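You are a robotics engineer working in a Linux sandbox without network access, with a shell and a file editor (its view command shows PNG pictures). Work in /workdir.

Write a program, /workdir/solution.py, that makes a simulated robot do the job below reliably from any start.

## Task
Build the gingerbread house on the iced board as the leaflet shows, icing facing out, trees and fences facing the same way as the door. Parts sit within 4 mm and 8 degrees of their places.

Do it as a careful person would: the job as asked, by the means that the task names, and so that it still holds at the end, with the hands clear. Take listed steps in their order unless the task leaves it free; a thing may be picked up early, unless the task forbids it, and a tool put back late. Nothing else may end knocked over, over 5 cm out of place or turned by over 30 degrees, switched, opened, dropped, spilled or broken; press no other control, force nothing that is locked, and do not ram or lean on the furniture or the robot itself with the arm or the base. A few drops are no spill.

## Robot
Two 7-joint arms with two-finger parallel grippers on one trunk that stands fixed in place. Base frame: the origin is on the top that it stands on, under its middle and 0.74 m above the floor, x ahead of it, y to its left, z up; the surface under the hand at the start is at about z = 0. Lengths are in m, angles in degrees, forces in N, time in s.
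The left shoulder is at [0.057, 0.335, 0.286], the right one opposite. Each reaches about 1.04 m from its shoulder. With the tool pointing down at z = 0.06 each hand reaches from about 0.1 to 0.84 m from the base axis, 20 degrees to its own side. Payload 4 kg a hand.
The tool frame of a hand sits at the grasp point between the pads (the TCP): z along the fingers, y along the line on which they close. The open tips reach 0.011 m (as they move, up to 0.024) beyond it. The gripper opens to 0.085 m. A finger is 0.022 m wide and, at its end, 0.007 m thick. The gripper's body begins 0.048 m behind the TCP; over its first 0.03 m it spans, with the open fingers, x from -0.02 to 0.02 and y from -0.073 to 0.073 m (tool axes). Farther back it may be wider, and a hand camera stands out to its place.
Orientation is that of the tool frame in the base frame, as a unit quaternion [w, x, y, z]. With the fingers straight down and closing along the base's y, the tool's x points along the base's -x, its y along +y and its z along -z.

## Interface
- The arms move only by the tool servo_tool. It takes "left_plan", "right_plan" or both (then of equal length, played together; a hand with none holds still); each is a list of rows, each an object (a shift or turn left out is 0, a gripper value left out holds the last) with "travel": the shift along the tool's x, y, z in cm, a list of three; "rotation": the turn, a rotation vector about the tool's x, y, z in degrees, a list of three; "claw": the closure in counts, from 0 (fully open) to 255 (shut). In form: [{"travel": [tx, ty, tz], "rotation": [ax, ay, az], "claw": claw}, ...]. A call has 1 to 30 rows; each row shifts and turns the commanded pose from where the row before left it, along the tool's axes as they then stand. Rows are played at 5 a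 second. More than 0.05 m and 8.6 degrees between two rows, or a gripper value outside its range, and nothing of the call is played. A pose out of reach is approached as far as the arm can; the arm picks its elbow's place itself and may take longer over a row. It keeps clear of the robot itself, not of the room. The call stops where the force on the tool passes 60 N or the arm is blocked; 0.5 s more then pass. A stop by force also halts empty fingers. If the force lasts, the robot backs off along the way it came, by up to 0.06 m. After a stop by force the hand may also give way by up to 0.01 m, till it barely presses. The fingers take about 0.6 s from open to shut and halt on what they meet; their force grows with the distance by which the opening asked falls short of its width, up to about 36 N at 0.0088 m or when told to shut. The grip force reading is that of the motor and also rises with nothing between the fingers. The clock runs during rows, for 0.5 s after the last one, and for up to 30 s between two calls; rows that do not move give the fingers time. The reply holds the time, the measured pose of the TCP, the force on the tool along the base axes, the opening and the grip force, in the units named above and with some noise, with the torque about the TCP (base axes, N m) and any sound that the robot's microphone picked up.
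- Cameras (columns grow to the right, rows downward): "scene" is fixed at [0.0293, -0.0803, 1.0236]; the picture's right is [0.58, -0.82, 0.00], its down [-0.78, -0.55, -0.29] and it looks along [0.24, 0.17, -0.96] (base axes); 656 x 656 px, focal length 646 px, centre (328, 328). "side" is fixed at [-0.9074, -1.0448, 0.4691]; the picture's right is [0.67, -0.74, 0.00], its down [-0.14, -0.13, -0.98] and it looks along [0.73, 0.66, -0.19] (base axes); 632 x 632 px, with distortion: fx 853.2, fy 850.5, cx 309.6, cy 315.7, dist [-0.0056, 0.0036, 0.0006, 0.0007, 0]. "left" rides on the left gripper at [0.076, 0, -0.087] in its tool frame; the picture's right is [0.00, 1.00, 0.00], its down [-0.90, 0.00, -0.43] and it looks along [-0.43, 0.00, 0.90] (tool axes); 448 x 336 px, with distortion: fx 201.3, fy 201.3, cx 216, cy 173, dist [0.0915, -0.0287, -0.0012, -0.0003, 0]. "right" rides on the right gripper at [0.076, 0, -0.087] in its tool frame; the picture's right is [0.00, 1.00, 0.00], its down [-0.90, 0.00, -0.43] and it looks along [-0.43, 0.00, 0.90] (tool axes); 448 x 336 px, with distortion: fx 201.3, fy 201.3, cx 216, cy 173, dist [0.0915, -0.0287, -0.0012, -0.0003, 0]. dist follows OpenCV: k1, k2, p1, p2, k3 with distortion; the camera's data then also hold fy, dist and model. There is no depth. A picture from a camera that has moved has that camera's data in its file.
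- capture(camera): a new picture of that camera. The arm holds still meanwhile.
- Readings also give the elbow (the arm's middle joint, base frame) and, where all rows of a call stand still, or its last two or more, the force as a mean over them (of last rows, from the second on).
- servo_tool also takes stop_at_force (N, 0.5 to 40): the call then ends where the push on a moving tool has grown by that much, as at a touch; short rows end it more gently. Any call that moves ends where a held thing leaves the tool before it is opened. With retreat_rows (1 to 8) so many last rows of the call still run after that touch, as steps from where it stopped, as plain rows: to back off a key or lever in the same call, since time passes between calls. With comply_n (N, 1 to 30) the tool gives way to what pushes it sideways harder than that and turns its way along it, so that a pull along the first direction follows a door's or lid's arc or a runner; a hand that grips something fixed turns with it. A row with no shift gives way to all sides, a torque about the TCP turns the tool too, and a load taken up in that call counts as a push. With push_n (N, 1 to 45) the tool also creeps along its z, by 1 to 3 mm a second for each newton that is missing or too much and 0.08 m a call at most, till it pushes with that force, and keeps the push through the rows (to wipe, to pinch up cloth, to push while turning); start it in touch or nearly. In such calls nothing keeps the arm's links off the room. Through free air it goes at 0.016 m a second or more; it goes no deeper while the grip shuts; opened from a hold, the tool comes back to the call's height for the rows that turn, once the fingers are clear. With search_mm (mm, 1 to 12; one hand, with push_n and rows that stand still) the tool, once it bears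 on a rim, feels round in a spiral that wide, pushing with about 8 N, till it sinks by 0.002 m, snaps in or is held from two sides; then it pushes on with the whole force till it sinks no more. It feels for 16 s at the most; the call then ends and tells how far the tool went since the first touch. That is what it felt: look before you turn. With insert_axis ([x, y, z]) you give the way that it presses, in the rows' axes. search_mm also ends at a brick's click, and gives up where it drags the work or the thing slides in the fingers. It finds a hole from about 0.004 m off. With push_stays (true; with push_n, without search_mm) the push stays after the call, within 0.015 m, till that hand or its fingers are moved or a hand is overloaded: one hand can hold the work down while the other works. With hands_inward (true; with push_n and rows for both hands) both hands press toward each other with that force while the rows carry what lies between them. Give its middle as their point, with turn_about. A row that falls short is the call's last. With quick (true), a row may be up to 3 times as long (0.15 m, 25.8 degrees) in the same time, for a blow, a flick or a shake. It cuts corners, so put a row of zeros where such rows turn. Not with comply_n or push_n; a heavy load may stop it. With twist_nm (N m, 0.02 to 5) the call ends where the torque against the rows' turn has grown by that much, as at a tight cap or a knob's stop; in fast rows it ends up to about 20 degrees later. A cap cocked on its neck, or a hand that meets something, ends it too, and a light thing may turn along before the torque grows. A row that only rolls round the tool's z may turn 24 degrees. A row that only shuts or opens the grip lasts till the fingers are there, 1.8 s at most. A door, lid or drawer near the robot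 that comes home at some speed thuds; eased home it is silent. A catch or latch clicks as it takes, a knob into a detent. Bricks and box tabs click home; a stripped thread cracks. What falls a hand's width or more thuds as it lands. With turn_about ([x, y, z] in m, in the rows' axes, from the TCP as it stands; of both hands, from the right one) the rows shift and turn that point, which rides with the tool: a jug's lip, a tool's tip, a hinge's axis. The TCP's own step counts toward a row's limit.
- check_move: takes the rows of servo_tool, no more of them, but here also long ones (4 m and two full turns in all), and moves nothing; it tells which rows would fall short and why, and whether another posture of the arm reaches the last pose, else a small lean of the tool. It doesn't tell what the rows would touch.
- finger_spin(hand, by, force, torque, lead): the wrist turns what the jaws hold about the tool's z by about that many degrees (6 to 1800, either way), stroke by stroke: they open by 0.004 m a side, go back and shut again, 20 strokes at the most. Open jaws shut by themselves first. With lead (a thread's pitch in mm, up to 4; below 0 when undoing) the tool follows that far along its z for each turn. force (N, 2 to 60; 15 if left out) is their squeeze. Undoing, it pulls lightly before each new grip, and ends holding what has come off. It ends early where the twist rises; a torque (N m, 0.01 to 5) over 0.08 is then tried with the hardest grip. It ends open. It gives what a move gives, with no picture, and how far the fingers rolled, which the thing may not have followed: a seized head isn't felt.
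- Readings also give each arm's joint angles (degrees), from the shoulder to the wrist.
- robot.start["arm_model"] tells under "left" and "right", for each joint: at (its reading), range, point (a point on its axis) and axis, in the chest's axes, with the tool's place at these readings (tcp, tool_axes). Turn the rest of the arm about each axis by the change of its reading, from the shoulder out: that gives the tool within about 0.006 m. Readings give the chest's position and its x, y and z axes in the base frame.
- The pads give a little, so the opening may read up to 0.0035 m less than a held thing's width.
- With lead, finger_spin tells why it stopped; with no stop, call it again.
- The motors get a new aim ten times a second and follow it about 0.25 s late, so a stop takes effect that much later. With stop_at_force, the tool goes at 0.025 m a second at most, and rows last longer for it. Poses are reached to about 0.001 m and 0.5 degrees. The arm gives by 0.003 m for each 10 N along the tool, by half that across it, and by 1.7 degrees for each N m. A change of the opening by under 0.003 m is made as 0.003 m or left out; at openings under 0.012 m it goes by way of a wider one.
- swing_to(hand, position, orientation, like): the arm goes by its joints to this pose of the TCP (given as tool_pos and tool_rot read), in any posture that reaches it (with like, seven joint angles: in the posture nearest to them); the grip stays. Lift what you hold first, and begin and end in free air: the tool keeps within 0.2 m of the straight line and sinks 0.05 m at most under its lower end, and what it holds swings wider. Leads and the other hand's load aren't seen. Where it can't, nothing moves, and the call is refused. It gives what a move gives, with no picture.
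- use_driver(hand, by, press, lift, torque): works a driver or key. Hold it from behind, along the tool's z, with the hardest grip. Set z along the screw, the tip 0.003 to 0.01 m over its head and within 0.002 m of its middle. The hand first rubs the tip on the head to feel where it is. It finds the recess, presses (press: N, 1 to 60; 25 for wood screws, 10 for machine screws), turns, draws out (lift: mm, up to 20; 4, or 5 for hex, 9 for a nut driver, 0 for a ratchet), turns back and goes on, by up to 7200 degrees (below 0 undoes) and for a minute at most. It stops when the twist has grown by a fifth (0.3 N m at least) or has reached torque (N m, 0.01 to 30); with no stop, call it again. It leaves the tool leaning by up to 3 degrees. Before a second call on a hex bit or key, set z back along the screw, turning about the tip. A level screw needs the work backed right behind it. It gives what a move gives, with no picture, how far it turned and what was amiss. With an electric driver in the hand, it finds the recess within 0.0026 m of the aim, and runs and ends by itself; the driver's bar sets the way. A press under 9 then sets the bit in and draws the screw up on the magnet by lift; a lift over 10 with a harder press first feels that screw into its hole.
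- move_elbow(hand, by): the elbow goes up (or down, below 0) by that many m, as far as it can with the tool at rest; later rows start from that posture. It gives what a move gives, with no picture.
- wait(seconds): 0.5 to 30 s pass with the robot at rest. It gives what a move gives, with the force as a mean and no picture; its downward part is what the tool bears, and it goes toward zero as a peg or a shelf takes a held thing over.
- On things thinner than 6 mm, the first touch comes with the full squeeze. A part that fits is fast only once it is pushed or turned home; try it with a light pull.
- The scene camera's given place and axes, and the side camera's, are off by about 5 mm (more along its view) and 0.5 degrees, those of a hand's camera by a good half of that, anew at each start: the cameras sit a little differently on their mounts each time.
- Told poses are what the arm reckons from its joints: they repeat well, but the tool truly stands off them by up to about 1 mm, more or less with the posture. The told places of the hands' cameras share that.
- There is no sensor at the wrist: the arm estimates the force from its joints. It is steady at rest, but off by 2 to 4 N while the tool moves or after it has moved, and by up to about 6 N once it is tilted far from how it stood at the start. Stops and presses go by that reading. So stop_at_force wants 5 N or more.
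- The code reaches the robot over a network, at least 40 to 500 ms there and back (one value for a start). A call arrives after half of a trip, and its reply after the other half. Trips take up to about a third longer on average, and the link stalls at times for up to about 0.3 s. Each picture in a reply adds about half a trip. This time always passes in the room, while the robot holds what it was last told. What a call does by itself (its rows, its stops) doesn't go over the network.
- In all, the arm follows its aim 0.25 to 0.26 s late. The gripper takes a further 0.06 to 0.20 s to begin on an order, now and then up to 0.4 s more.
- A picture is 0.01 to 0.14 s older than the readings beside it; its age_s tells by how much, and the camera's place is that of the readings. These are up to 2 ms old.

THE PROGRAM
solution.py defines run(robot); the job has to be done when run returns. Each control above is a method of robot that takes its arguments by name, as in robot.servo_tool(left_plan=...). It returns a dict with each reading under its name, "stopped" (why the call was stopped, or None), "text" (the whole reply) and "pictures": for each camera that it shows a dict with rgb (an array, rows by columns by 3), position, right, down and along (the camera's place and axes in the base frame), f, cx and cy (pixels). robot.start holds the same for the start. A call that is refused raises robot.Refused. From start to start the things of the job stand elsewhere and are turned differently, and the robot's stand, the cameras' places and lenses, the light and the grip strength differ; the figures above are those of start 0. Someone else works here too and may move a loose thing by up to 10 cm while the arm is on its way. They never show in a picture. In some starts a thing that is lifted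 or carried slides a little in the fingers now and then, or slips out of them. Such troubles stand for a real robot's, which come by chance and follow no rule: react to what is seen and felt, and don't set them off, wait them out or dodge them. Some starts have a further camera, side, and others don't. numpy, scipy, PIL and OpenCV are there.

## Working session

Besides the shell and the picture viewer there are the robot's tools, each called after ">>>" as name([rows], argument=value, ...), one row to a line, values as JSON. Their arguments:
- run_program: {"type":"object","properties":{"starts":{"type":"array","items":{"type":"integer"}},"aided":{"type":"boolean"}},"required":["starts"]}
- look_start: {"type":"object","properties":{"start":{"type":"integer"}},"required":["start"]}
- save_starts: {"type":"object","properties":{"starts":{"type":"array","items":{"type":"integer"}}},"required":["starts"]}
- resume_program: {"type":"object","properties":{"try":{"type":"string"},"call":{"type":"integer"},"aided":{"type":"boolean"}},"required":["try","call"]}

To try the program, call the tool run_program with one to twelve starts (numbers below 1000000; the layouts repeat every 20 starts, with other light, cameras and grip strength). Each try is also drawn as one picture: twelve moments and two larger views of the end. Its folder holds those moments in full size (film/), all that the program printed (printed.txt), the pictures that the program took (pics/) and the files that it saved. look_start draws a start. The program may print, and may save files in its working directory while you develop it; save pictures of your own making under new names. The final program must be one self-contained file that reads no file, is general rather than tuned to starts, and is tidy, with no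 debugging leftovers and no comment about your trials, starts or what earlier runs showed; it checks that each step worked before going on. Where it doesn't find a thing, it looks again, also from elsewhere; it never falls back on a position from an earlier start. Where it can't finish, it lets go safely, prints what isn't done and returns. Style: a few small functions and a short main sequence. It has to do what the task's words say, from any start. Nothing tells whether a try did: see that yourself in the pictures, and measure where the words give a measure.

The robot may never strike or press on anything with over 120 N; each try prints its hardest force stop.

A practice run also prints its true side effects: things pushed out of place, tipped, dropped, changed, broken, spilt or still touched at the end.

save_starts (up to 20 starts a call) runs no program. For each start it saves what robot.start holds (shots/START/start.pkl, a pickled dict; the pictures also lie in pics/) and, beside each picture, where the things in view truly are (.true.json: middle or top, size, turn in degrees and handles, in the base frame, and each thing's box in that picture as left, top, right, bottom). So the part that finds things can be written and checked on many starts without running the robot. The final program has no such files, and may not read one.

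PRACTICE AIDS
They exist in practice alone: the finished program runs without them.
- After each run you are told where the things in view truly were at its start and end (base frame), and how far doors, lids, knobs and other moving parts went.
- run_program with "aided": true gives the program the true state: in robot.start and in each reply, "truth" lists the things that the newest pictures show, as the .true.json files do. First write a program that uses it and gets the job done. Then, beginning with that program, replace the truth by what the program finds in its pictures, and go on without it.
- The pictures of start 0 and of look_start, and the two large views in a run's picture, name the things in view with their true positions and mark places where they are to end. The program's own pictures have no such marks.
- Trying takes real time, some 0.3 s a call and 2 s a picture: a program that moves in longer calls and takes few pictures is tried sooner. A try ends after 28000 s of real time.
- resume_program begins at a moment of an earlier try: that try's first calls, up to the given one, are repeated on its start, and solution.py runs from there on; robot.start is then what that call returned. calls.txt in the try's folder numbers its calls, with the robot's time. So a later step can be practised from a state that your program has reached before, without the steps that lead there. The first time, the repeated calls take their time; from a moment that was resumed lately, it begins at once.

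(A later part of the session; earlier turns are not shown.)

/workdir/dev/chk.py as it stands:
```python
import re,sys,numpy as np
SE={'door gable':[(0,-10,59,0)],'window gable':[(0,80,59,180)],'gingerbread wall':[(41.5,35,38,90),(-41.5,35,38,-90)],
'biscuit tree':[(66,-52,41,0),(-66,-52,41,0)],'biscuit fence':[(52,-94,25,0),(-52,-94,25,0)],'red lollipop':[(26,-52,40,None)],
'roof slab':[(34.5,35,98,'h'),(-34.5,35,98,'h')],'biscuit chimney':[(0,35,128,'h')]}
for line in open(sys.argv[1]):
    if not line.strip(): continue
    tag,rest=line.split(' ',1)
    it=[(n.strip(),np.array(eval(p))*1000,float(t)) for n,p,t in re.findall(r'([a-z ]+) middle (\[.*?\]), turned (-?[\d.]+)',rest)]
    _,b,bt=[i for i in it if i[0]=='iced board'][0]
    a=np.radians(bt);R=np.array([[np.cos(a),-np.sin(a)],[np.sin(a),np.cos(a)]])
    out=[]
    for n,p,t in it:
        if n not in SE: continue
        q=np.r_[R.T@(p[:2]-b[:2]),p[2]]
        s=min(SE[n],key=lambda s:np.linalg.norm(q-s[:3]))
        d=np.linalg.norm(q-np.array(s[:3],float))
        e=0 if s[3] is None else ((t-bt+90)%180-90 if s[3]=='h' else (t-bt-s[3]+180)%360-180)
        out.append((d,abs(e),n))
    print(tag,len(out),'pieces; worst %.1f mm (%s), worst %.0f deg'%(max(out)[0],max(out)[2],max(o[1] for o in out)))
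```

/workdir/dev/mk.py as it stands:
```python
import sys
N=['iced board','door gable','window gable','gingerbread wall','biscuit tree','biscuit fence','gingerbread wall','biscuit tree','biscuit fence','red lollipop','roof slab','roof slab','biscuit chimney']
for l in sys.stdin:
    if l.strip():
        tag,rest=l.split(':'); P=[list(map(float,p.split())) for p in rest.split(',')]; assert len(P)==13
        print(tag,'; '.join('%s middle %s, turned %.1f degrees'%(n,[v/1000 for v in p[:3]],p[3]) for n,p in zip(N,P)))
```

>>> run_program(starts=[147,148,149,150,151,152,153,154])

```text
start 147: the program ran to its end; ended at 1344 s after 738 calls; force stops 0; side effects: none; picture: runs/062_start147/film.png
truly, at the start (base frame, m): iced board middle [0.35, 0.03, 0.009], turned -88.0 degrees; door gable middle [0.371, 0.221, 0.059], turned -101.0 degrees; window gable middle [0.399, 0.358, 0.059], turned -101.0 degrees; gingerbread wall middle [0.34, 0.37, 0.038], turned -101.0 degrees; biscuit tree middle [0.389, -0.113, 0.041], turned -84.0 degrees; biscuit fence middle [0.333, -0.147, 0.025], turned -84.0 degrees; gingerbread wall middle [0.313, 0.233, 0.038], turned -101.0 degrees; biscuit tree middle [0.397, -0.188, 0.041], turned -84.0 degrees; biscuit fence middle [0.343, -0.247, 0.025], turned -84.0 degrees; red lollipop middle [0.111, -0.09, 0.008], turned 142.0 degrees; roof slab middle [0.198, 0.38, 0.012], turned -83.0 degrees; roof slab middle [0.062, 0.119, 0.012], turned 96.0 degrees; biscuit chimney middle [0.143, -0.237, 0.019], turned -171.0 degrees; biscuit rack middle [0.356, 0.295, 0.009], turned -101.0 degrees; gingerbread leaflet middle [0.579, 0.067, 0.133], turned -91.0 degrees; biscuit rack middle [0.368, -0.194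, 0.009], turned -84.0 degrees
truly, at the end (base frame, m): iced board middle [0.35, 0.029, 0.009], turned -88.0 degrees; door gable middle [0.34, 0.029, 0.059], turned -88.0 degrees; window gable middle [0.43, 0.032, 0.059], turned 92.0 degrees; gingerbread wall middle [0.386, -0.011, 0.038], turned 2.0 degrees; biscuit tree middle [0.296, 0.094, 0.041], turned -88.0 degrees; biscuit fence middle [0.254, 0.079, 0.025], turned -88.0 degrees; gingerbread wall middle [0.384, 0.072, 0.038], turned -178.0 degrees; biscuit tree middle [0.3, -0.038, 0.041], turned -88.0 degrees; biscuit fence middle [0.257, -0.025, 0.025], turned -88.0 degrees; red lollipop middle [0.298, 0.002, 0.04], turned 63.0 degrees; roof slab middle [0.386, -0.004, 0.098], turned 91.0 degrees; roof slab middle [0.384, 0.065, 0.098], turned -89.0 degrees; biscuit chimney middle [0.385, 0.031, 0.128], turned -89.0 degrees; piston rod middle [0.225, -0.49, 0.05], turned -90.0 degrees; press foot middle [0.315, -0.62, 0.013], turned -90.0 degrees; white piston middle [0.225, -0.73, 0.014], turned -90.0 degrees
The house is built.

start 148: the program ran to its end; ended at 1413 s after 705 calls; force stops 0; side effects: none; picture: runs/062_start148/film.png
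truly, at the start (base frame, m): iced board middle [0.362, -0.119, 0.009], turned -89.0 degrees; door gable middle [0.464, 0.089, 0.059], turned -91.0 degrees; window gable middle [0.466, 0.229, 0.059], turned -91.0 degrees; gingerbread wall middle [0.406, 0.23, 0.038], turned -91.0 degrees; biscuit tree middle [0.415, -0.282, 0.041], turned -90.0 degrees; biscuit fence middle [0.355, -0.31, 0.025], turned -90.0 degrees; gingerbread wall middle [0.404, 0.09, 0.038], turned -91.0 degrees; biscuit tree middle [0.415, -0.358, 0.041], turned -90.0 degrees; biscuit fence middle [0.355, -0.41, 0.025], turned -90.0 degrees; red lollipop middle [0.195, -0.311, 0.008], turned -103.0 degrees; roof slab middle [0.185, 0.227, 0.012], turned -18.0 degrees; roof slab middle [0.134, 0.051, 0.012], turned 63.0 degrees; biscuit chimney middle [0.484, -0.28, 0.019], turned -174.0 degrees; biscuit rack middle [0.435, 0.16, 0.009], turned -91.0 degrees; gingerbread leaflet middle [0.617, -0.173, 0.133], turned -91.0 degrees; biscuit rack middle [0.385, -0.36, 0.009], turned -90.0 degrees
truly, at the end (base frame, m): iced board middle [0.362, -0.119, 0.009], turned -89.0 degrees; door gable middle [0.352, -0.12, 0.059], turned -89.0 degrees; window gable middle [0.442, -0.118, 0.059], turned 92.0 degrees; gingerbread wall middle [0.398, -0.16, 0.038], turned 1.0 degrees; biscuit tree middle [0.308, -0.054, 0.041], turned -89.0 degrees; biscuit fence middle [0.267, -0.069, 0.025], turned -88.0 degrees; gingerbread wall middle [0.396, -0.077, 0.038], turned -178.0 degrees; biscuit tree middle [0.312, -0.186, 0.041], turned -88.0 degrees; biscuit fence middle [0.27, -0.173, 0.025], turned -88.0 degrees; red lollipop middle [0.311, -0.146, 0.04], turned 75.0 degrees; roof slab middle [0.398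, -0.153, 0.098], turned 91.0 degrees; roof slab middle [0.397, -0.084, 0.098], turned 91.0 degrees; biscuit chimney middle [0.397, -0.119, 0.128], turned 91.0 degrees; piston rod middle [0.275, -0.64, 0.05], turned -90.0 degrees; star disc middle [0.275, -0.568, 0.033], turned -90.0 degrees; parts holder middle [0.275, -0.6, 0.016], turned -90.0 degrees
left fence: no hand can get a close look
left fence: no hand can get a close look
The house is built.

start 149: the program ran to its end; ended at 1164 s after 639 calls; force stops 0; side effects: none; picture: runs/062_start149/film.png
truly, at the start (base frame, m): iced board middle [0.387, -0.13, 0.009], turned -91.0 degrees; door gable middle [0.483, 0.085, 0.059], turned -89.0 degrees; window gable middle [0.479, 0.225, 0.059], turned -89.0 degrees; gingerbread wall middle [0.419, 0.224, 0.038], turned -89.0 degrees; biscuit tree middle [0.472, -0.303, 0.041], turned -91.0 degrees; biscuit fence middle [0.412, -0.33, 0.025], turned -91.0 degrees; gingerbread wall middle [0.423, 0.084, 0.038], turned -89.0 degrees; biscuit tree middle [0.472, -0.379, 0.041], turned -91.0 degrees; biscuit fence middle [0.411, -0.43, 0.025], turned -91.0 degrees; red lollipop middle [0.196, -0.16, 0.008], turned -175.0 degrees; roof slab middle [0.183, 0.214, 0.012], turned 135.0 degrees; roof slab middle [0.244, 0.025, 0.012], turned -83.0 degrees; biscuit chimney middle [0.128, -0.181, 0.019], turned 90.0 degrees; biscuit rack middle [0.441, -0.38, 0.009], turned -91.0 degrees; biscuit rack middle [0.451, 0.154, 0.009], turned -89.0 degrees; gingerbread leaflet middle [0.629, -0.13, 0.133], turned -90.0 degrees
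truly, at the end (base frame, m): iced board middle [0.387, -0.13, 0.009], turned -91.0 degrees; door gable middle [0.377, -0.129, 0.059], turned -91.0 degrees; window gable middle [0.467, -0.131, 0.059], turned 89.0 degrees; gingerbread wall middle [0.421, -0.172, 0.038], turned 0.0 degrees; biscuit tree middle [0.336, -0.064, 0.041], turned -91.0 degrees; biscuit fence middle [0.293, -0.076, 0.025], turned -91.0 degrees; gingerbread wall middle [0.423, -0.089, 0.038], turned 179.0 degrees; biscuit tree middle [0.334, -0.195, 0.041], turned -91.0 degrees; biscuit fence middle [0.293, -0.18, 0.025], turned -91.0 degrees; red lollipop middle [0.334, -0.156, 0.04], turned 59.0 degrees; roof slab middle [0.422, -0.165, 0.098], turned -91.0 degrees; roof slab middle [0.423, -0.096, 0.098], turned -91.0 degrees; biscuit chimney middle [0.422, -0.13, 0.128], turned 89.0 degrees; piston rod middle [0.275, -0.64, 0.05], turned -90.0 degrees; star disc middle [0.275, -0.568, 0.033], turned -90.0 degrees; parts holder middle [0.275, -0.6, 0.016], turned -90.0 degrees
The house is built.

start 150: the program ran to its end; ended at 1558 s after 738 calls; force stops 0; side effects: none; picture: runs/062_start150/film.png
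truly, at the start (base frame, m): iced board middle [0.404, 0.02, 0.009], turned -90.0 degrees; door gable middle [0.453, 0.206, 0.059], turned -91.0 degrees; window gable middle [0.456, 0.346, 0.059], turned -91.0 degrees; gingerbread wall middle [0.396, 0.347, 0.038], turned -91.0 degrees; biscuit tree middle [0.405, -0.135, 0.041], turned -104.0 degrees; biscuit fence middle [0.34, -0.148, 0.025], turned -104.0 degrees; gingerbread wall middle [0.393, 0.207, 0.038], turned -91.0 degrees; biscuit tree middle [0.386, -0.209, 0.041], turned -104.0 degrees; biscuit fence middle [0.315, -0.245, 0.025], turned -104.0 degrees; red lollipop middle [0.35, -0.358, 0.008], turned -11.0 degrees; roof slab middle [0.226, 0.352, 0.012], turned -136.0 degrees; roof slab middle [0.134, 0.179, 0.012], turned -106.0 degrees; biscuit chimney middle [0.475, -0.339, 0.019], turned 5.0 degrees; chilled dough log middle [0.415, -0.4, 0.04], turned -90.0 degrees; biscuit rack middle [0.357, -0.204, 0.009], turned -104.0 degrees; clear barrel middle [0.415, -0.49, 0.05], turned -90.0 degrees
truly, at the end (base frame, m): iced board middle [0.404, 0.02, 0.009], turned -90.0 degrees; door gable middle [0.394, 0.021, 0.059], turned -90.0 degrees; window gable middle [0.484, 0.02, 0.059], turned 90.0 degrees; gingerbread wall middle [0.439, -0.022, 0.038], turned 0.0 degrees; biscuit tree middle [0.352, 0.086, 0.041], turned -90.0 degrees; biscuit fence middle [0.31, 0.073, 0.025], turned -90.0 degrees; gingerbread wall middle [0.439, 0.062, 0.038], turned 180.0 degrees; biscuit tree middle [0.352, -0.046, 0.041], turned -90.0 degrees; biscuit fence middle [0.31, -0.031, 0.025], turned -90.0 degrees; red lollipop middle [0.352, -0.005, 0.04], turned 57.0 degrees; roof slab middle [0.44, -0.014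, 0.098], turned 90.0 degrees; roof slab middle [0.439, 0.055, 0.098], turned 90.0 degrees; biscuit chimney middle [0.441, 0.02, 0.128], turned 90.0 degrees; piston rod middle [0.275, -0.49, 0.05], turned -90.0 degrees; white piston middle [0.275, -0.73, 0.014], turned -90.0 degrees; press foot middle [0.365, -0.62, 0.013], turned -90.0 degrees
right roof slab: the roof slab is not where it was
The house is built.

start 151: the program ran to its end; ended at 1536 s after 741 calls; force stops 0; side effects: none; picture: runs/062_start151/film.png
truly, at the start (base frame, m): iced board middle [0.335, 0.025, 0.009], turned -94.0 degrees; door gable middle [0.447, 0.223, 0.059], turned -99.0 degrees; window gable middle [0.468, 0.362, 0.059], turned -99.0 degrees; gingerbread wall middle [0.409, 0.371, 0.038], turned -99.0 degrees; biscuit tree middle [0.329, -0.15, 0.041], turned -87.0 degrees; biscuit fence middle [0.27, -0.181, 0.025], turned -87.0 degrees; gingerbread wall middle [0.387, 0.232, 0.038], turned -99.0 degrees; biscuit tree middle [0.333, -0.225, 0.041], turned -87.0 degrees; biscuit fence middle [0.276, -0.281, 0.025], turned -87.0 degrees; red lollipop middle [0.421, -0.211, 0.008], turned -136.0 degrees; roof slab middle [0.26, 0.366, 0.012], turned 78.0 degrees; roof slab middle [0.238, 0.244, 0.012], turned -113.0 degrees; biscuit chimney middle [0.103, -0.048, 0.019], turned -30.0 degrees; gingerbread leaflet middle [0.616, 0.04, 0.133], turned -91.0 degrees; biscuit rack middle [0.428, 0.297, 0.009], turned -99.0 degrees; biscuit rack middle [0.303, -0.229, 0.009], turned -87.0 degrees
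truly, at the end (base frame, m): iced board middle [0.335, 0.024, 0.009], turned -94.0 degrees; door gable middle [0.325, 0.025, 0.059], turned -93.0 degrees; window gable middle [0.415, 0.019, 0.059], turned 86.0 degrees; gingerbread wall middle [0.368, -0.02, 0.038], turned -3.0 degrees; biscuit tree middle [0.287, 0.093, 0.041], turned -94.0 degrees; biscuit fence middle [0.244, 0.083, 0.025], turned -94.0 degrees; gingerbread wall middle [0.372, 0.064, 0.038], turned 176.0 degrees; biscuit tree middle [0.278, -0.038, 0.041], turned -94.0 degrees; biscuit fence middle [0.237, -0.021, 0.025], turned -94.0 degrees; red lollipop middle [0.281, 0.002, 0.04], turned 42.0 degrees; roof slab middle [0.369, -0.012, 0.098], turned -94.0 degrees; roof slab middle [0.372, 0.056, 0.098], turned -94.0 degrees; biscuit chimney middle [0.371, 0.022, 0.128], turned -94.0 degrees; piston rod middle [0.275, -0.49, 0.05], turned -90.0 degrees; white piston middle [0.275, -0.73, 0.014], turned -90.0 degrees; press foot middle [0.365, -0.62, 0.013], turned -90.0 degrees
right roof slab: the roof slab is not where it was
The house is built.

start 152: the program ran to its end; ended at 1303 s after 707 calls; force stops 0; side effects: none; picture: runs/062_start152/film.png
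truly, at the start (base frame, m): iced board middle [0.29, 0.116, 0.009], turned -85.0 degrees; door gable middle [0.41, 0.31, 0.059], turned -90.0 degrees; window gable middle [0.41, 0.45, 0.059], turned -90.0 degrees; gingerbread wall middle [0.35, 0.45, 0.038], turned -90.0 degrees; biscuit tree middle [0.295, -0.061, 0.041], turned -100.0 degrees; biscuit fence middle [0.231, -0.079, 0.025], turned -100.0 degrees; gingerbread wall middle [0.35, 0.31, 0.038], turned -90.0 degrees; biscuit tree middle [0.282, -0.136, 0.041], turned -100.0 degrees; biscuit fence middle [0.214, -0.177, 0.025], turned -100.0 degrees; red lollipop middle [0.091, -0.003, 0.008], turned -165.0 degrees; roof slab middle [0.084, 0.474, 0.012], turned 154.0 degrees; roof slab middle [0.251, 0.278, 0.012], turned -85.0 degrees; biscuit chimney middle [0.137, -0.137, 0.019], turned 9.0 degrees; gingerbread leaflet middle [0.553, 0.067, 0.133], turned -90.0 degrees; biscuit rack middle [0.38, 0.38, 0.009], turned -90.0 degrees; biscuit rack middle [0.252, -0.133, 0.009], turned -100.0 degrees
truly, at the end (base frame, m): iced board middle [0.29, 0.116, 0.009], turned -85.0 degrees; door gable middle [0.28, 0.115, 0.059], turned -85.0 degrees; window gable middle [0.37, 0.123, 0.059], turned 95.0 degrees; gingerbread wall middle [0.329, 0.078, 0.038], turned 5.0 degrees; biscuit tree middle [0.232, 0.177, 0.041], turned -85.0 degrees; biscuit fence middle [0.192, 0.16, 0.025], turned -85.0 degrees; gingerbread wall middle [0.321, 0.16, 0.038], turned -175.0 degrees; biscuit tree middle [0.244, 0.045, 0.041], turned -85.0 degrees; biscuit fence middle [0.201, 0.056, 0.025], turned -85.0 degrees; red lollipop middle [0.241, 0.085, 0.04], turned 76.0 degrees; roof slab middle [0.328, 0.084, 0.098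], turned -85.0 degrees; roof slab middle [0.322, 0.153, 0.098], turned -85.0 degrees; biscuit chimney middle [0.326, 0.119, 0.128], turned 95.0 degrees; white piston middle [0.225, -0.63, 0.014], turned -90.0 degrees; press foot middle [0.315, -0.52, 0.013], turned -90.0 degrees; piston rod middle [0.225, -0.39, 0.05], turned -90.0 degrees
lollipop: the fingers missed the lollipop
The house is built.

start 153: the program ran to its end; ended at 1291 s after 655 calls; force stops 0; side effects: none; picture: runs/062_start153/film.png
truly, at the start (base frame, m): iced board middle [0.333, -0.031, 0.009], turned -85.0 degrees; door gable middle [0.474, 0.164, 0.059], turned -95.0 degrees; window gable middle [0.485, 0.304, 0.059], turned -95.0 degrees; gingerbread wall middle [0.425, 0.309, 0.038], turned -95.0 degrees; biscuit tree middle [0.432, -0.224, 0.041], turned -83.0 degrees; biscuit fence middle [0.376, -0.259, 0.025], turned -83.0 degrees; gingerbread wall middle [0.414, 0.169, 0.038], turned -95.0 degrees; biscuit tree middle [0.442, -0.299, 0.041], turned -83.0 degrees; biscuit fence middle [0.389, -0.358, 0.025], turned -83.0 degrees; red lollipop middle [0.175, -0.178, 0.008], turned -103.0 degrees; roof slab middle [0.301, 0.328, 0.012], turned 115.0 degrees; roof slab middle [0.274, 0.176, 0.012], turned -111.0 degrees; biscuit chimney middle [0.21, -0.35, 0.019], turned 93.0 degrees; biscuit rack middle [0.449, 0.237, 0.009], turned -95.0 degrees; gingerbread leaflet middle [0.629, -0.03, 0.133], turned -90.0 degrees; biscuit rack middle [0.412, -0.305, 0.009], turned -83.0 degrees
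truly, at the end (base frame, m): iced board middle [0.333, -0.031, 0.009], turned -85.0 degrees; door gable middle [0.324, -0.032, 0.059], turned -85.0 degrees; window gable middle [0.413, -0.024, 0.059], turned 95.0 degrees; gingerbread wall middle [0.372, -0.069, 0.038], turned 5.0 degrees; biscuit tree middle [0.276, 0.03, 0.041], turned -85.0 degrees; biscuit fence middle [0.235, 0.013, 0.025], turned -85.0 degrees; gingerbread wall middle [0.365, 0.013, 0.038], turned -175.0 degrees; biscuit tree middle [0.287, -0.102, 0.041], turned -85.0 degrees; biscuit fence middle [0.244, -0.091, 0.025], turned -85.0 degrees; red lollipop middle [0.284, -0.062, 0.04], turned 48.0 degrees; roof slab middle [0.372, -0.062, 0.098], turned -85.0 degrees; roof slab middle [0.366, 0.006, 0.098], turned -85.0 degrees; biscuit chimney middle [0.368, -0.028, 0.128], turned 95.0 degrees; piston rod middle [0.275, -0.54, 0.05], turned -90.0 degrees; star disc middle [0.275, -0.468, 0.033], turned -90.0 degrees; parts holder middle [0.275, -0.5, 0.016], turned -90.0 degrees
The house is built.

start 154: the program ran to its end; ended at 1378 s after 698 calls; force stops 0; side effects: none; picture: runs/062_start154/film.png
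truly, at the start (base frame, m): iced board middle [0.326, 0.029, 0.009], turned -92.0 degrees; door gable middle [0.429, 0.234, 0.059], turned -86.0 degrees; window gable middle [0.418, 0.374, 0.059], turned -86.0 degrees; gingerbread wall middle [0.359, 0.369, 0.038], turned -86.0 degrees; biscuit tree middle [0.359, -0.165, 0.041], turned -91.0 degrees; biscuit fence middle [0.298, -0.193, 0.025], turned -91.0 degrees; gingerbread wall middle [0.369, 0.229, 0.038], turned -86.0 degrees; biscuit tree middle [0.358, -0.241, 0.041], turned -91.0 degrees; biscuit fence middle [0.297, -0.293, 0.025], turned -91.0 degrees; red lollipop middle [0.101, -0.151, 0.008], turned -95.0 degrees; roof slab middle [0.215, 0.366, 0.012], turned -98.0 degrees; roof slab middle [0.154, 0.215, 0.012], turned -84.0 degrees; biscuit chimney middle [0.12, 0.089, 0.019], turned 106.0 degrees; gingerbread leaflet middle [0.577, -0.068, 0.133], turned -91.0 degrees; biscuit rack middle [0.328, -0.243, 0.009], turned -91.0 degrees; biscuit rack middle [0.394, 0.301, 0.009], turned -86.0 degrees
truly, at the end (base frame, m): iced board middle [0.326, 0.029, 0.009], turned -91.0 degrees; door gable middle [0.316, 0.03, 0.059], turned -91.0 degrees; window gable middle [0.406, 0.027, 0.059], turned 88.0 degrees; gingerbread wall middle [0.36, -0.013, 0.038], turned -2.0 degrees; biscuit tree middle [0.275, 0.097, 0.041], turned -91.0 degrees; biscuit fence middle [0.233, 0.084, 0.025], turned -91.0 degrees; gingerbread wall middle [0.362, 0.07, 0.038], turned 179.0 degrees; biscuit tree middle [0.272, -0.035, 0.041], turned -92.0 degrees; biscuit fence middle [0.23, -0.02, 0.025], turned -91.0 degrees; red lollipop middle [0.273, 0.005, 0.04], turned 57.0 degrees; roof slab middle [0.359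, -0.006, 0.098], turned 88.0 degrees; roof slab middle [0.362, 0.063, 0.098], turned 88.0 degrees; biscuit chimney middle [0.362, 0.028, 0.128], turned 88.0 degrees; piston rod middle [0.225, -0.49, 0.05], turned -90.0 degrees; press foot middle [0.315, -0.62, 0.013], turned -90.0 degrees; white piston middle [0.225, -0.73, 0.014], turned -90.0 degrees
The house is built.
```

```bash
cd /workdir/dev; cmp ../solution.py final_v4.py && echo same; python mk.py > ends/062.txt <<'EOF'
147: 350 29 9 -88,340 29 59 -88,430 32 59 92,386 -11 38 2,296 94 41 -88,254 79 25 -88,384 72 38 -178,300 -38 41 -88,257 -25 25 -88,298 2 40 63,386 -4 98 91,384 65 98 -89,385 31 128 -89
148: 362 -119 9 -89,352 -120 59 -89,442 -118 59 92,398 -160 38 1,308 -54 41 -89,267 -69 25 -88,396 -77 38 -178,312 -186 41 -88,270 -173 25 -88,311 -146 40 75,398 -153 98 91,397 -84 98 91,397 -119 128 91
149: 387 -130 9 -91,377 -129 59 -91,467 -131 59 89,421 -172 38 0,336 -64 41 -91,293 -76 25 -91,423 -89 38 179,334 -195 41 -91,293 -180 25 -91,334 -156 40 59,422 -165 98 -91,423 -96 98 -91,422 -130 128 89
150: 404 20 9 -90,394 21 59 -90,484 20 59 90,439 -22 38 0,352 86 41 -90,310 73 25 -90,439 62 38 180,352 -46 41 -90,310 -31 25 -90,352 -5 40 57,440 -14 98 90,439 55 98 90,441 20 128 90
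151: 335 24 9 -94,325 25 59 -93,415 19 59 86,368 -20 38 -3,287 93 41 -94,244 83 25 -94,372 64 38 176,278 -38 41 -94,237 -21 25 -94,281 2 40 42,369 -12 98 -94,372 56 98 -94,371 22 128 -94
152: 290 116 9 -85,280 115 59 -85,370 123 59 95,329 78 38 5,232 177 41 -85,192 160 25 -85,321 160 38 -175,244 45 41 -85,201 56 25 -85,241 85 40 76,328 84 98 -85,322 153 98 -85,326 119 128 95
153: 333 -31 9 -85,324 -32 59 -85,413 -24 59 95,372 -69 38 5,276 30 41 -85,235 13 25 -85,365 13 38 -175,287 -102 41 -85,244 -91 25 -85,284 -62 40 48,372 -62 98 -85,366 6 98 -85,368 -28 128 95
154: 326 29 9 -91,316 30 59 -91,406 27 59 88,360 -13 38 -2,275 97 41 -91,233 84 25 -91,362 70 38 179,272 -35 41 -92,230 -20 25 -91,273 5 40 57,359 -6 98 88,362 63 98 88,362 28 128 88
EOF
python chk.py ends/062.txt; ls ../runs/062_start148/pics/*.png | sed 's/.*\///; s/.png//' | tail -75 | tr '\n' ' '; cat pm.py
```

```text
same
147 12 pieces; worst 1.5 mm (biscuit fence), worst 1 deg
148 12 pieces; worst 1.1 mm (biscuit fence), worst 1 deg
149 12 pieces; worst 1.1 mm (red lollipop), worst 1 deg
150 12 pieces; worst 2.0 mm (biscuit chimney), worst 0 deg
151 12 pieces; worst 1.7 mm (roof slab), worst 1 deg
152 12 pieces; worst 1.1 mm (biscuit chimney), worst 0 deg
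153 12 pieces; worst 1.2 mm (roof slab), worst 0 deg
154 12 pieces; worst 1.7 mm (biscuit fence), worst 1 deg
511_left 528_right 537_left 547_left 548_right 550_left 551_right 558_left 559_right 561_left 562_right 567_left 568_right 570_left 571_right 577_left 578_right 580_left 581_right 587_left 588_right 590_left 591_right 594_left 595_right 603_right 605_right 607_right 609_right 611_right 613_right 615_right 617_scene 627_left 629_left 631_left 633_left 635_left 638_left 640_left 644_right 647_right 651_right 653_right 655_right 657_right 659_right 661_scene 663_right 667_right 681_right 682_left 684_right 685_left 691_right 692_left 694_right 695_left 698_right 699_left 707_right 712_right 729_right 730_left 732_right 733_left 736_right 737_left 739_right 740_left 743_right 744_left 752_right 754_right 756_right import sys,cv2,numpy as np
run=sys.argv[1]; cols=int(sys.argv[2]); sc=float(sys.argv[3]); ims=[]
import glob
for n in sys.argv[4:]:
    f=glob.glob(f'/workdir/runs/{run}/pics/{int(n):03d}_*.png')[0]; im=cv2.imread(f); im=cv2.resize(im,(int(448*sc),int(336*sc)),interpolation=cv2.INTER_CUBIC)
    cv2.putText(im,f.split('/')[-1][:-4],(5,18),0,.6,(0,255,255),2); ims.append(im)
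while len(ims)%cols: ims.append(ims[0]*0)
cv2.imwrite('/workdir/v/a.png',np.vstack([np.hstack(ims[i:i+cols]) for i in range(0,len(ims),cols)]))
```

View /workdir/runs/062_start148/film.png

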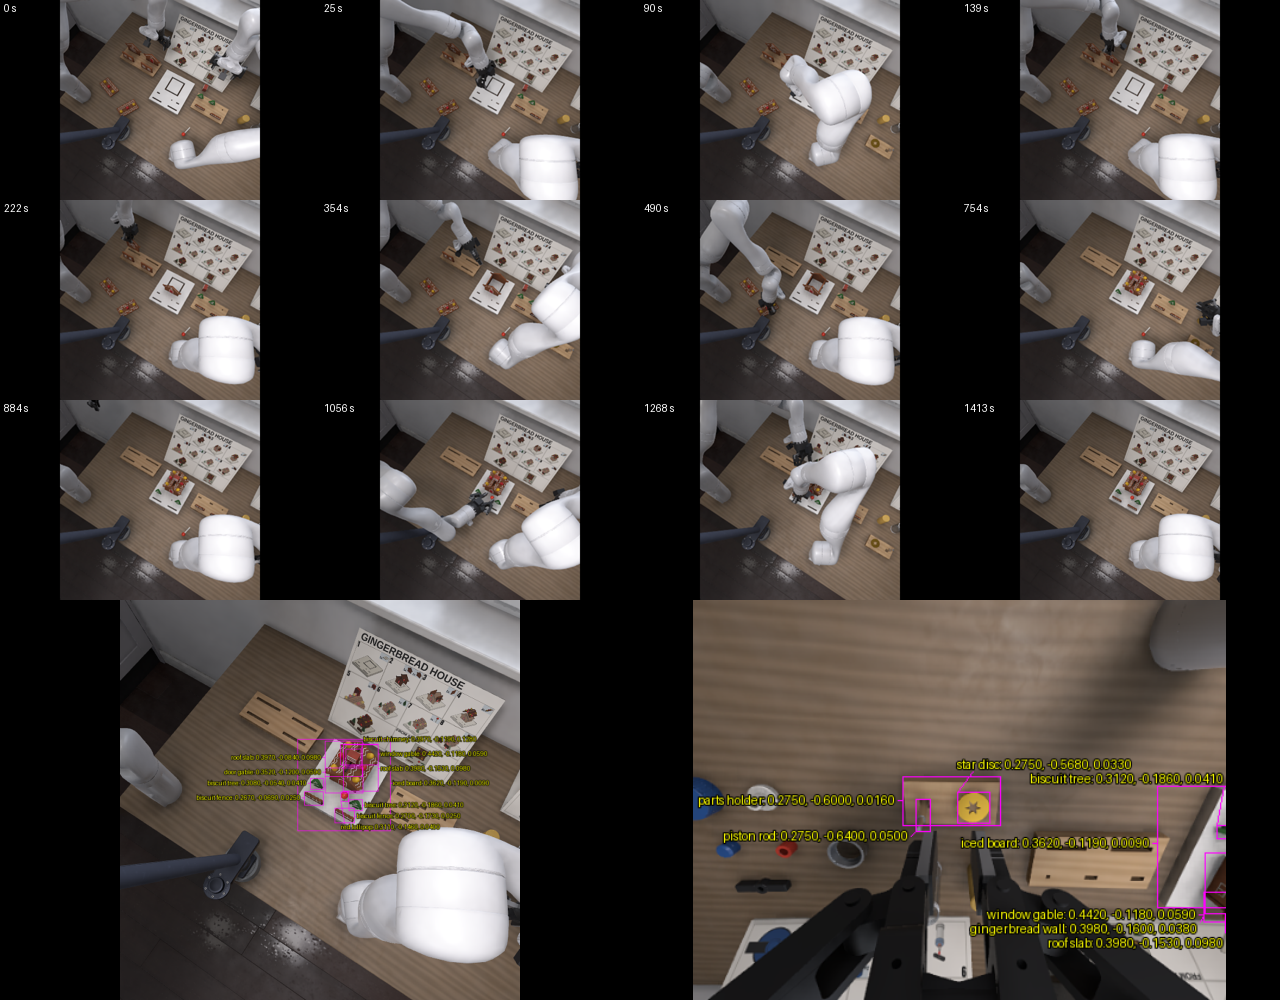

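```bash
cd /workdir/dev; python pm.py 062_start148 3 1 594 595 617 752 754 756; cp ../v/a.png ../v/b.png; ls ../runs/062_start152/pics/*.png | sed 's/.*\///; s/.png//' | tail -75 | tr '\n' ' '; echo; sed -n '545,585p' ../runs/062_start148/calls.txt | tr '\n' ';'
```

```text
475_left 477_right 478_left 481_right 482_left 489_right 500_left 516_left 517_right 519_left 520_right 526_left 527_right 529_left 530_right 534_left 535_right 542_right 548_right 560_right 564_right 581_left 585_left 587_left 589_left 591_left 594_left 596_left 601_right 605_right 607_right 609_right 611_right 613_right 615_right 617_scene 620_right 625_right 637_right 638_left 640_right 641_left 647_right 648_left 650_right 651_left 654_right 655_left 662_right 667_right 680_right 681_left 683_right 684_left 690_right 691_left 693_right 694_left 697_right 698_left 703_right 712_left 727_left 728_right 730_left 731_right 737_left 738_right 740_left 741_right 744_left 745_right 752_left 757_left 759_left 
545 1012.1 s swing_to;546 1014.7 s swing_to;547 1022.5 s servo_tool;548 1024.1 s servo_tool;549 1056.3 s swing_to;550 1058.5 s swing_to;551 1058.5 s capture;552 1062.3 s swing_to;553 1062.4 s capture;554 1077.1 s swing_to;555 1077.1 s capture;556 1079.3 s swing_to;557 1079.4 s capture;558 1081.8 s swing_to;559 1081.8 s capture;560 1086.6 s swing_to;561 1086.7 s capture;562 1089.2 s swing_to;563 1089.2 s capture;564 1092.1 s swing_to;565 1092.1 s capture;566 1103.5 s servo_tool;567 1105.2 s servo_tool;568 1108.0 s servo_tool;569 1111.8 s swing_to;570 1115.6 s swing_to;571 1119.0 s swing_to;572 1120.9 s servo_tool;573 1123.8 s swing_to;574 1126.2 s swing_to;575 1126.3 s capture;576 1129.1 s swing_to;577 1129.2 s capture;578 1134.6 s swing_to;579 1134.7 s capture;580 1143.0 s swing_to;581 1143.1 s capture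;582 1145.8 s swing_to;583 1145.9 s capture;584 1149.8 s swing_to;585 1149.9 s capture;
```

View /workdir/v/b.png

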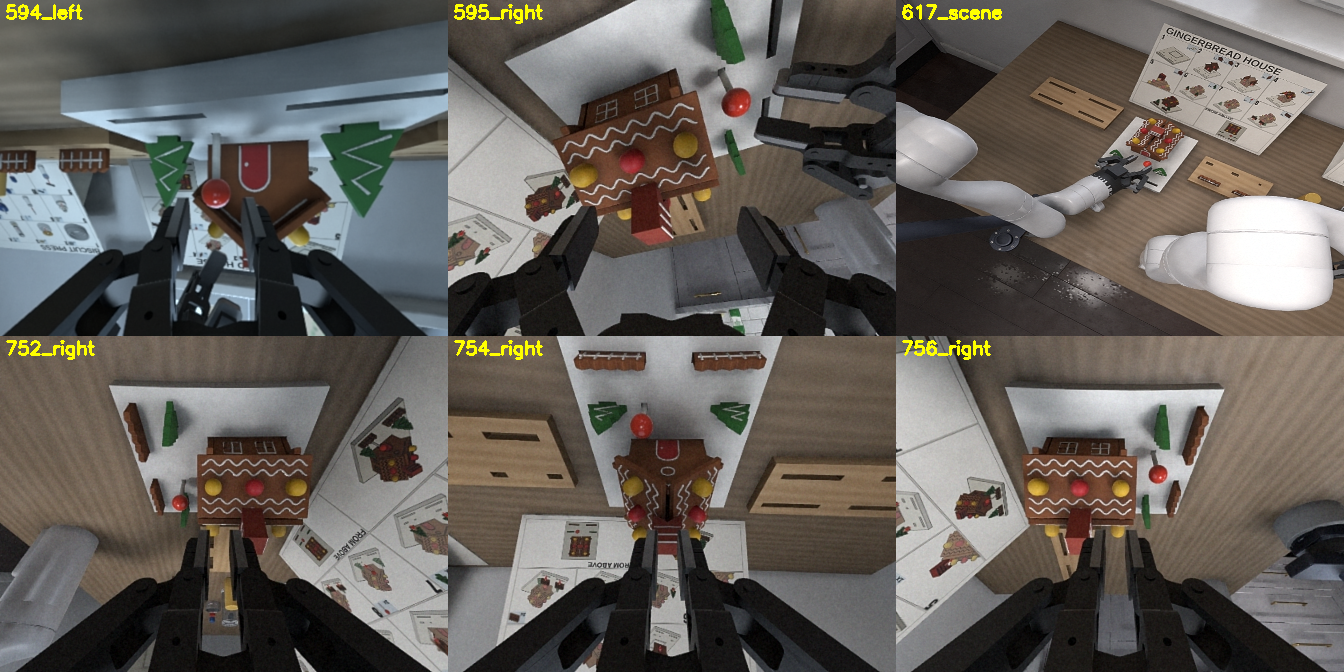

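```bash
cd /workdir/dev; python pm.py 062_start152 3 1 548 560 564 617 620 625; grep -n "" ../runs/062_start152/calls.txt | sed -n '500,535p' | cut -d: -f2 | tr '\n' ';'
```

```text
500 901.9 s servo_tool;501 903.7 s servo_tool;502 905.3 s servo_tool;503 909.5 s swing_to;504 911.0 s servo_tool;505 913.0 s servo_tool;506 914.0 s servo_tool;507 917.4 s servo_tool;508 919.1 s servo_tool;509 921.8 s swing_to;510 921.9 s capture;511 929.5 s servo_tool;512 931.6 s swing_to;513 933.0 s servo_tool;514 933.0 s capture;515 935.4 s servo_tool;516 936.5 s servo_tool;517 937.6 s wait;518 938.6 s wait;519 939.7 s wait;520 940.7 s wait;521 941.7 s servo_tool;522 943.2 s servo_tool;523 944.5 s swing_to;524 945.5 s servo_tool;525 947.0 s servo_tool;526 948.4 s servo_tool;527 950.7 s swing_to;528 952.5 s swing_to;529 963.8 s swing_to;530 963.9 s capture;531 965.2 s servo_tool;532 968.3 s swing_to;533 969.5 s servo_tool;534 969.5 s capture;535 980.8 s swing_to;
```

View /workdir/v/a.png

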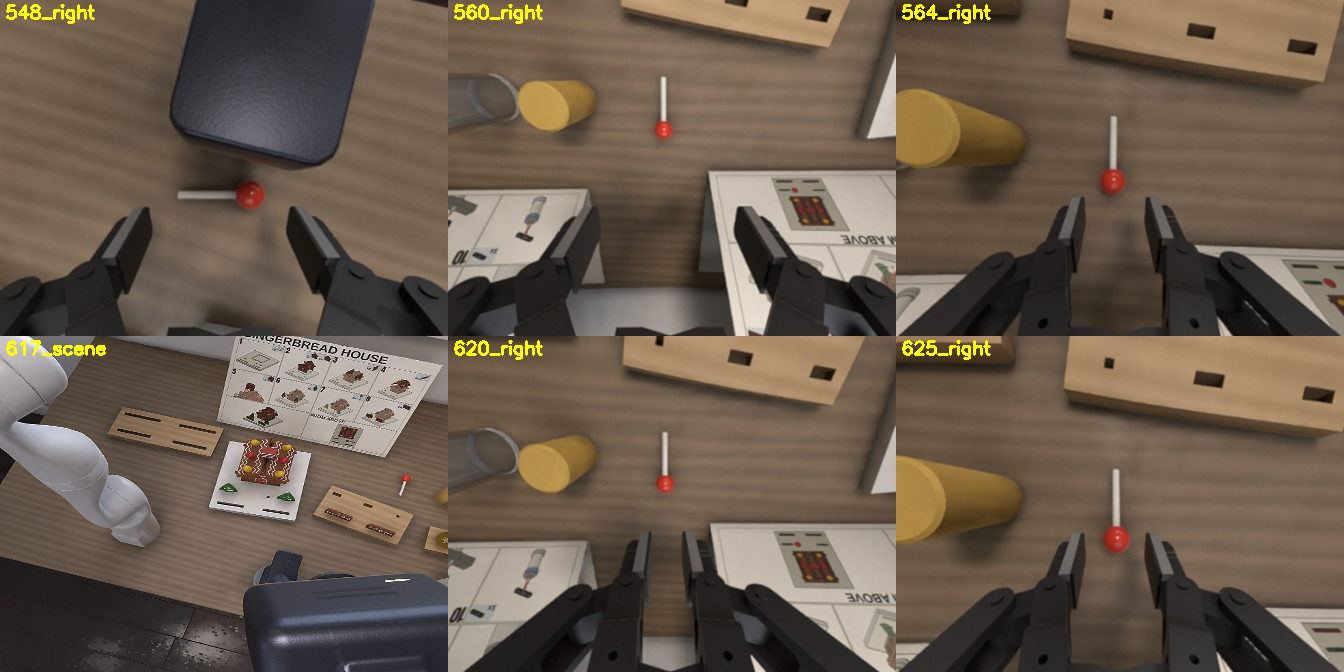

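>>> run_program(starts=[155,156,157,158,159])

```text
start 155: the program ran to its end; ended at 1609 s after 787 calls; force stops 0; side effects: none; picture: runs/063_start155/film.png
truly, at the start (base frame, m): iced board middle [0.336, -0.081, 0.009], turned -84.0 degrees; door gable middle [0.413, 0.135, 0.059], turned -88.0 degrees; window gable middle [0.408, 0.275, 0.059], turned -88.0 degrees; gingerbread wall middle [0.348, 0.273, 0.038], turned -88.0 degrees; biscuit tree middle [0.363, -0.258, 0.041], turned -86.0 degrees; biscuit fence middle [0.305, -0.29, 0.025], turned -86.0 degrees; gingerbread wall middle [0.353, 0.133, 0.038], turned -88.0 degrees; biscuit tree middle [0.368, -0.333, 0.041], turned -86.0 degrees; biscuit fence middle [0.312, -0.39, 0.025], turned -86.0 degrees; red lollipop middle [0.406, -0.283, 0.008], turned -153.0 degrees; roof slab middle [0.17, 0.221, 0.012], turned -142.0 degrees; roof slab middle [0.149, 0.101, 0.012], turned -95.0 degrees; biscuit chimney middle [0.188, -0.312, 0.019], turned 147.0 degrees; gingerbread leaflet middle [0.579, -0.08, 0.133], turned -90.0 degrees; biscuit rack middle [0.38, 0.204, 0.009], turned -88.0 degrees; biscuit rack middle [0.338, -0.338, 0.009], turned -86.0 degrees
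truly, at the end (base frame, m): iced board middle [0.336, -0.081, 0.009], turned -84.0 degrees; door gable middle [0.326, -0.082, 0.059], turned -85.0 degrees; window gable middle [0.416, -0.073, 0.059], turned 95.0 degrees; gingerbread wall middle [0.375, -0.119, 0.038], turned 6.0 degrees; biscuit tree middle [0.278, -0.021, 0.041], turned -84.0 degrees; biscuit fence middle [0.238, -0.038, 0.025], turned -84.0 degrees; gingerbread wall middle [0.367, -0.036, 0.038], turned -174.0 degrees; biscuit tree middle [0.291, -0.152, 0.041], turned -84.0 degrees; biscuit fence middle [0.248, -0.142, 0.025], turned -85.0 degrees; red lollipop middle [0.289, -0.114, 0.04], turned 130.0 degrees; roof slab middle [0.374, -0.112, 0.098], turned 95.0 degrees; roof slab middle [0.367, -0.043, 0.098], turned -85.0 degrees; biscuit chimney middle [0.372, -0.077, 0.128], turned 95.0 degrees; piston rod middle [0.225, -0.59, 0.05], turned -90.0 degrees; star disc middle [0.225, -0.518, 0.033], turned -90.0 degrees; parts holder middle [0.225, -0.55, 0.016], turned -90.0 degrees
lollipop: the fingers met something beside the lollipop
lollipop: the fingers met something beside the lollipop
Not done: lollipop

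start 156: the program ran to its end; ended at 1212 s after 644 calls; force stops 0; side effects: none; picture: runs/063_start156/film.png
truly, at the start (base frame, m): iced board middle [0.39, -0.044, 0.009], turned -91.0 degrees; door gable middle [0.454, 0.166, 0.059], turned -92.0 degrees; window gable middle [0.459, 0.305, 0.059], turned -92.0 degrees; gingerbread wall middle [0.4, 0.308, 0.038], turned -92.0 degrees; biscuit tree middle [0.467, -0.194, 0.041], turned -90.0 degrees; biscuit fence middle [0.407, -0.222, 0.025], turned -90.0 degrees; gingerbread wall middle [0.394, 0.168, 0.038], turned -92.0 degrees; biscuit tree middle [0.467, -0.27, 0.041], turned -90.0 degrees; biscuit fence middle [0.406, -0.322, 0.025], turned -90.0 degrees; red lollipop middle [0.314, -0.324, 0.008], turned -138.0 degrees; roof slab middle [0.254, 0.315, 0.012], turned -149.0 degrees; roof slab middle [0.216, 0.149, 0.012], turned -78.0 degrees; biscuit chimney middle [0.195, -0.222, 0.019], turned -53.0 degrees; biscuit rack middle [0.437, -0.272, 0.009], turned -90.0 degrees; chilled dough log middle [0.415, -0.45, 0.04], turned -90.0 degrees; biscuit rack middle [0.427, 0.237, 0.009], turned -92.0 degrees
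truly, at the end (base frame, m): iced board middle [0.39, -0.044, 0.009], turned -91.0 degrees; door gable middle [0.38, -0.044, 0.059], turned -91.0 degrees; window gable middle [0.47, -0.047, 0.059], turned 89.0 degrees; gingerbread wall middle [0.423, -0.086, 0.038], turned -1.0 degrees; biscuit tree middle [0.339, 0.023, 0.041], turned -91.0 degrees; biscuit fence middle [0.298, 0.01, 0.025], turned -91.0 degrees; gingerbread wall middle [0.426, -0.004, 0.038], turned 179.0 degrees; biscuit tree middle [0.337, -0.109, 0.041], turned -91.0 degrees; biscuit fence middle [0.295, -0.094, 0.025], turned -91.0 degrees; red lollipop middle [0.338, -0.07, 0.04], turned 89.0 degrees; roof slab middle [0.425, -0.079, 0.098], turned -92.0 degrees; roof slab middle [0.426, -0.011, 0.098], turned -92.0 degrees; biscuit chimney middle [0.425, -0.045, 0.128], turned -92.0 degrees; piston rod middle [0.275, -0.54, 0.05], turned -90.0 degrees; star disc middle [0.275, -0.468, 0.033], turned -90.0 degrees; parts holder middle [0.275, -0.5, 0.016], turned -90.0 degrees
The house is built.

start 157: the program ran to its end; ended at 1155 s after 555 calls; force stops 0; side effects: gin roof0 broken; picture: runs/063_start157/film.png
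truly, at the start (base frame, m): iced board middle [0.361, -0.039, 0.009], turned 90.0 degrees; door gable middle [0.436, 0.171, 0.059], turned -95.0 degrees; window gable middle [0.447, 0.311, 0.059], turned -95.0 degrees; gingerbread wall middle [0.387, 0.316, 0.038], turned -95.0 degrees; biscuit tree middle [0.336, -0.202, 0.041], turned -87.0 degrees; biscuit fence middle [0.278, -0.233, 0.025], turned -87.0 degrees; gingerbread wall middle [0.376, 0.176, 0.038], turned -95.0 degrees; biscuit tree middle [0.34, -0.278, 0.041], turned -87.0 degrees; biscuit fence middle [0.283, -0.333, 0.025], turned -87.0 degrees; red lollipop middle [0.186, -0.069, 0.008], turned -96.0 degrees; roof slab middle [0.252, 0.349, 0.012], turned -40.0 degrees; roof slab middle [0.145, 0.097, 0.012], turned 172.0 degrees; biscuit chimney middle [0.423, -0.343, 0.019], turned 70.0 degrees; biscuit rack middle [0.412, 0.244, 0.009], turned -95.0 degrees; gingerbread leaflet middle [0.599, 0.007, 0.133], turned -87.0 degrees; biscuit rack middle [0.31, -0.282, 0.009], turned -87.0 degrees
truly, at the end (base frame, m): iced board middle [0.361, -0.039, 0.009], turned 90.0 degrees; door gable middle [0.371, -0.04, 0.059], turned 89.0 degrees; window gable middle [0.281, -0.038, 0.059], turned -90.0 degrees; gingerbread wall middle [0.326, 0.003, 0.038], turned 180.0 degrees; biscuit tree middle [0.336, -0.202, 0.041], turned -87.0 degrees; biscuit fence middle [0.278, -0.233, 0.025], turned -87.0 degrees; gingerbread wall middle [0.326, -0.081, 0.038], turned 0.0 degrees; biscuit tree middle [0.34, -0.278, 0.041], turned -87.0 degrees; biscuit fence middle [0.283, -0.333, 0.025], turned -87.0 degrees; red lollipop middle [0.186, -0.069, 0.008], turned -96.0 degrees; roof slab middle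 [-8.453, 8.847, -60.728], turned -40.0 degrees; roof slab middle [0.327, -0.073, 0.098], turned 89.0 degrees; biscuit chimney middle [0.423, -0.343, 0.019], turned 70.0 degrees; piston rod middle [0.275, -0.54, 0.05], turned -90.0 degrees; star disc middle [0.275, -0.468, 0.033], turned -90.0 degrees; parts holder middle [0.275, -0.5, 0.016], turned -90.0 degrees
right roof slab: the fingers missed the roof slab
right roof slab: no right roof slab is to be found
right roof slab: no right roof slab is to be found
right roof slab: no right roof slab is to be found
right roof slab: no right roof slab is to be found
right roof slab: no right roof slab is to be found
Not done: right roof slab, chimney, left tree, right tree, lollipop, left fence, right fence

start 158: the program ran to its end; ended at 1192 s after 635 calls; force stops 0; side effects: none; picture: runs/063_start158/film.png
truly, at the start (base frame, m): iced board middle [0.39, -0.131, 0.009], turned -98.0 degrees; door gable middle [0.46, 0.107, 0.059], turned -95.0 degrees; window gable middle [0.472, 0.247, 0.059], turned -95.0 degrees; gingerbread wall middle [0.412, 0.252, 0.038], turned -95.0 degrees; biscuit tree middle [0.448, -0.32, 0.041], turned -90.0 degrees; biscuit fence middle [0.388, -0.348, 0.025], turned -90.0 degrees; gingerbread wall middle [0.4, 0.113, 0.038], turned -95.0 degrees; biscuit tree middle [0.448, -0.396, 0.041], turned -90.0 degrees; biscuit fence middle [0.388, -0.448, 0.025], turned -90.0 degrees; red lollipop middle [0.291, -0.36, 0.008], turned 130.0 degrees; roof slab middle [0.175, 0.224, 0.012], turned 179.0 degrees; roof slab middle [0.158, -0.003, 0.012], turned -127.0 degrees; biscuit chimney middle [0.177, -0.314, 0.019], turned 47.0 degrees; biscuit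 rack middle [0.436, 0.18, 0.009], turned -95.0 degrees; biscuit rack middle [0.418, -0.398, 0.009], turned -90.0 degrees; gingerbread leaflet middle [0.63, -0.116, 0.133], turned -89.0 degrees
truly, at the end (base frame, m): iced board middle [0.39, -0.131, 0.009], turned -98.0 degrees; door gable middle [0.38, -0.129, 0.059], turned -98.0 degrees; window gable middle [0.469, -0.143, 0.059], turned 82.0 degrees; gingerbread wall middle [0.418, -0.177, 0.038], turned -8.0 degrees; biscuit tree middle [0.348, -0.059, 0.041], turned -98.0 degrees; biscuit fence middle [0.304, -0.066, 0.025], turned -98.0 degrees; gingerbread wall middle [0.43, -0.095, 0.038], turned 172.0 degrees; biscuit tree middle [0.329, -0.189, 0.041], turned -98.0 degrees; biscuit fence middle [0.29, -0.169, 0.025], turned -98.0 degrees; red lollipop middle [0.334, -0.15, 0.04], turned 51.0 degrees; roof slab middle [0.42, -0.17, 0.098], turned -98.0 degrees; roof slab middle [0.43, -0.102, 0.098], turned -98.0 degrees; biscuit chimney middle [0.424, -0.136, 0.128], turned 82.0 degrees; piston rod middle [0.275, -0.64, 0.05], turned -90.0 degrees; star disc middle [0.275, -0.568, 0.033], turned -90.0 degrees; parts holder middle [0.275, -0.6, 0.016], turned -90.0 degrees
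The house is built.

start 159: the program ran to its end; ended at 1318 s after 686 calls; force stops 0; side effects: none; picture: runs/063_start159/film.png
truly, at the start (base frame, m): iced board middle [0.399, -0.038, 0.009], turned -89.0 degrees; door gable middle [0.455, 0.176, 0.059], turned -98.0 degrees; window gable middle [0.474, 0.315, 0.059], turned -98.0 degrees; gingerbread wall middle [0.415, 0.323, 0.038], turned -98.0 degrees; biscuit tree middle [0.415, -0.182, 0.041], turned -90.0 degrees; biscuit fence middle [0.355, -0.21, 0.025], turned -90.0 degrees; gingerbread wall middle [0.396, 0.184, 0.038], turned -98.0 degrees; biscuit tree middle [0.415, -0.258, 0.041], turned -90.0 degrees; biscuit fence middle [0.355, -0.31, 0.025], turned -90.0 degrees; red lollipop middle [0.236, -0.383, 0.008], turned 136.0 degrees; roof slab middle [0.28, 0.328, 0.012], turned 100.0 degrees; roof slab middle [0.274, 0.128, 0.012], turned -71.0 degrees; biscuit chimney middle [0.17, -0.195, 0.019], turned -98.0 degrees; biscuit rack middle [0.385, -0.26, 0.009], turned -90.0 degrees; biscuit rack middle [0.435, 0.25, 0.009], turned -98.0 degrees; chilled dough log middle [0.415, -0.45, 0.04], turned -90.0 degrees
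truly, at the end (base frame, m): iced board middle [0.399, -0.038, 0.009], turned -89.0 degrees; door gable middle [0.389, -0.038, 0.059], turned -89.0 degrees; window gable middle [0.48, -0.037, 0.059], turned 91.0 degrees; gingerbread wall middle [0.434, -0.079, 0.038], turned 1.0 degrees; biscuit tree middle [0.346, 0.027, 0.041], turned -89.0 degrees; biscuit fence middle [0.304, 0.013, 0.025], turned -89.0 degrees; gingerbread wall middle [0.433, 0.004, 0.038], turned -179.0 degrees; biscuit tree middle [0.348, -0.105, 0.041], turned -89.0 degrees; biscuit fence middle [0.306, -0.091, 0.025], turned -89.0 degrees; red lollipop middle [0.348, -0.064, 0.04], turned 75.0 degrees; roof slab middle [0.435, -0.072, 0.098], turned -89.0 degrees; roof slab middle [0.434, -0.003, 0.098], turned -89.0 degrees; biscuit chimney middle [0.435, -0.037, 0.128], turned -89.0 degrees; piston rod middle [0.275, -0.54, 0.05], turned -90.0 degrees; star disc middle [0.275, -0.468, 0.033], turned -90.0 degrees; parts holder middle [0.275, -0.5, 0.016], turned -90.0 degrees
The house is built.
```

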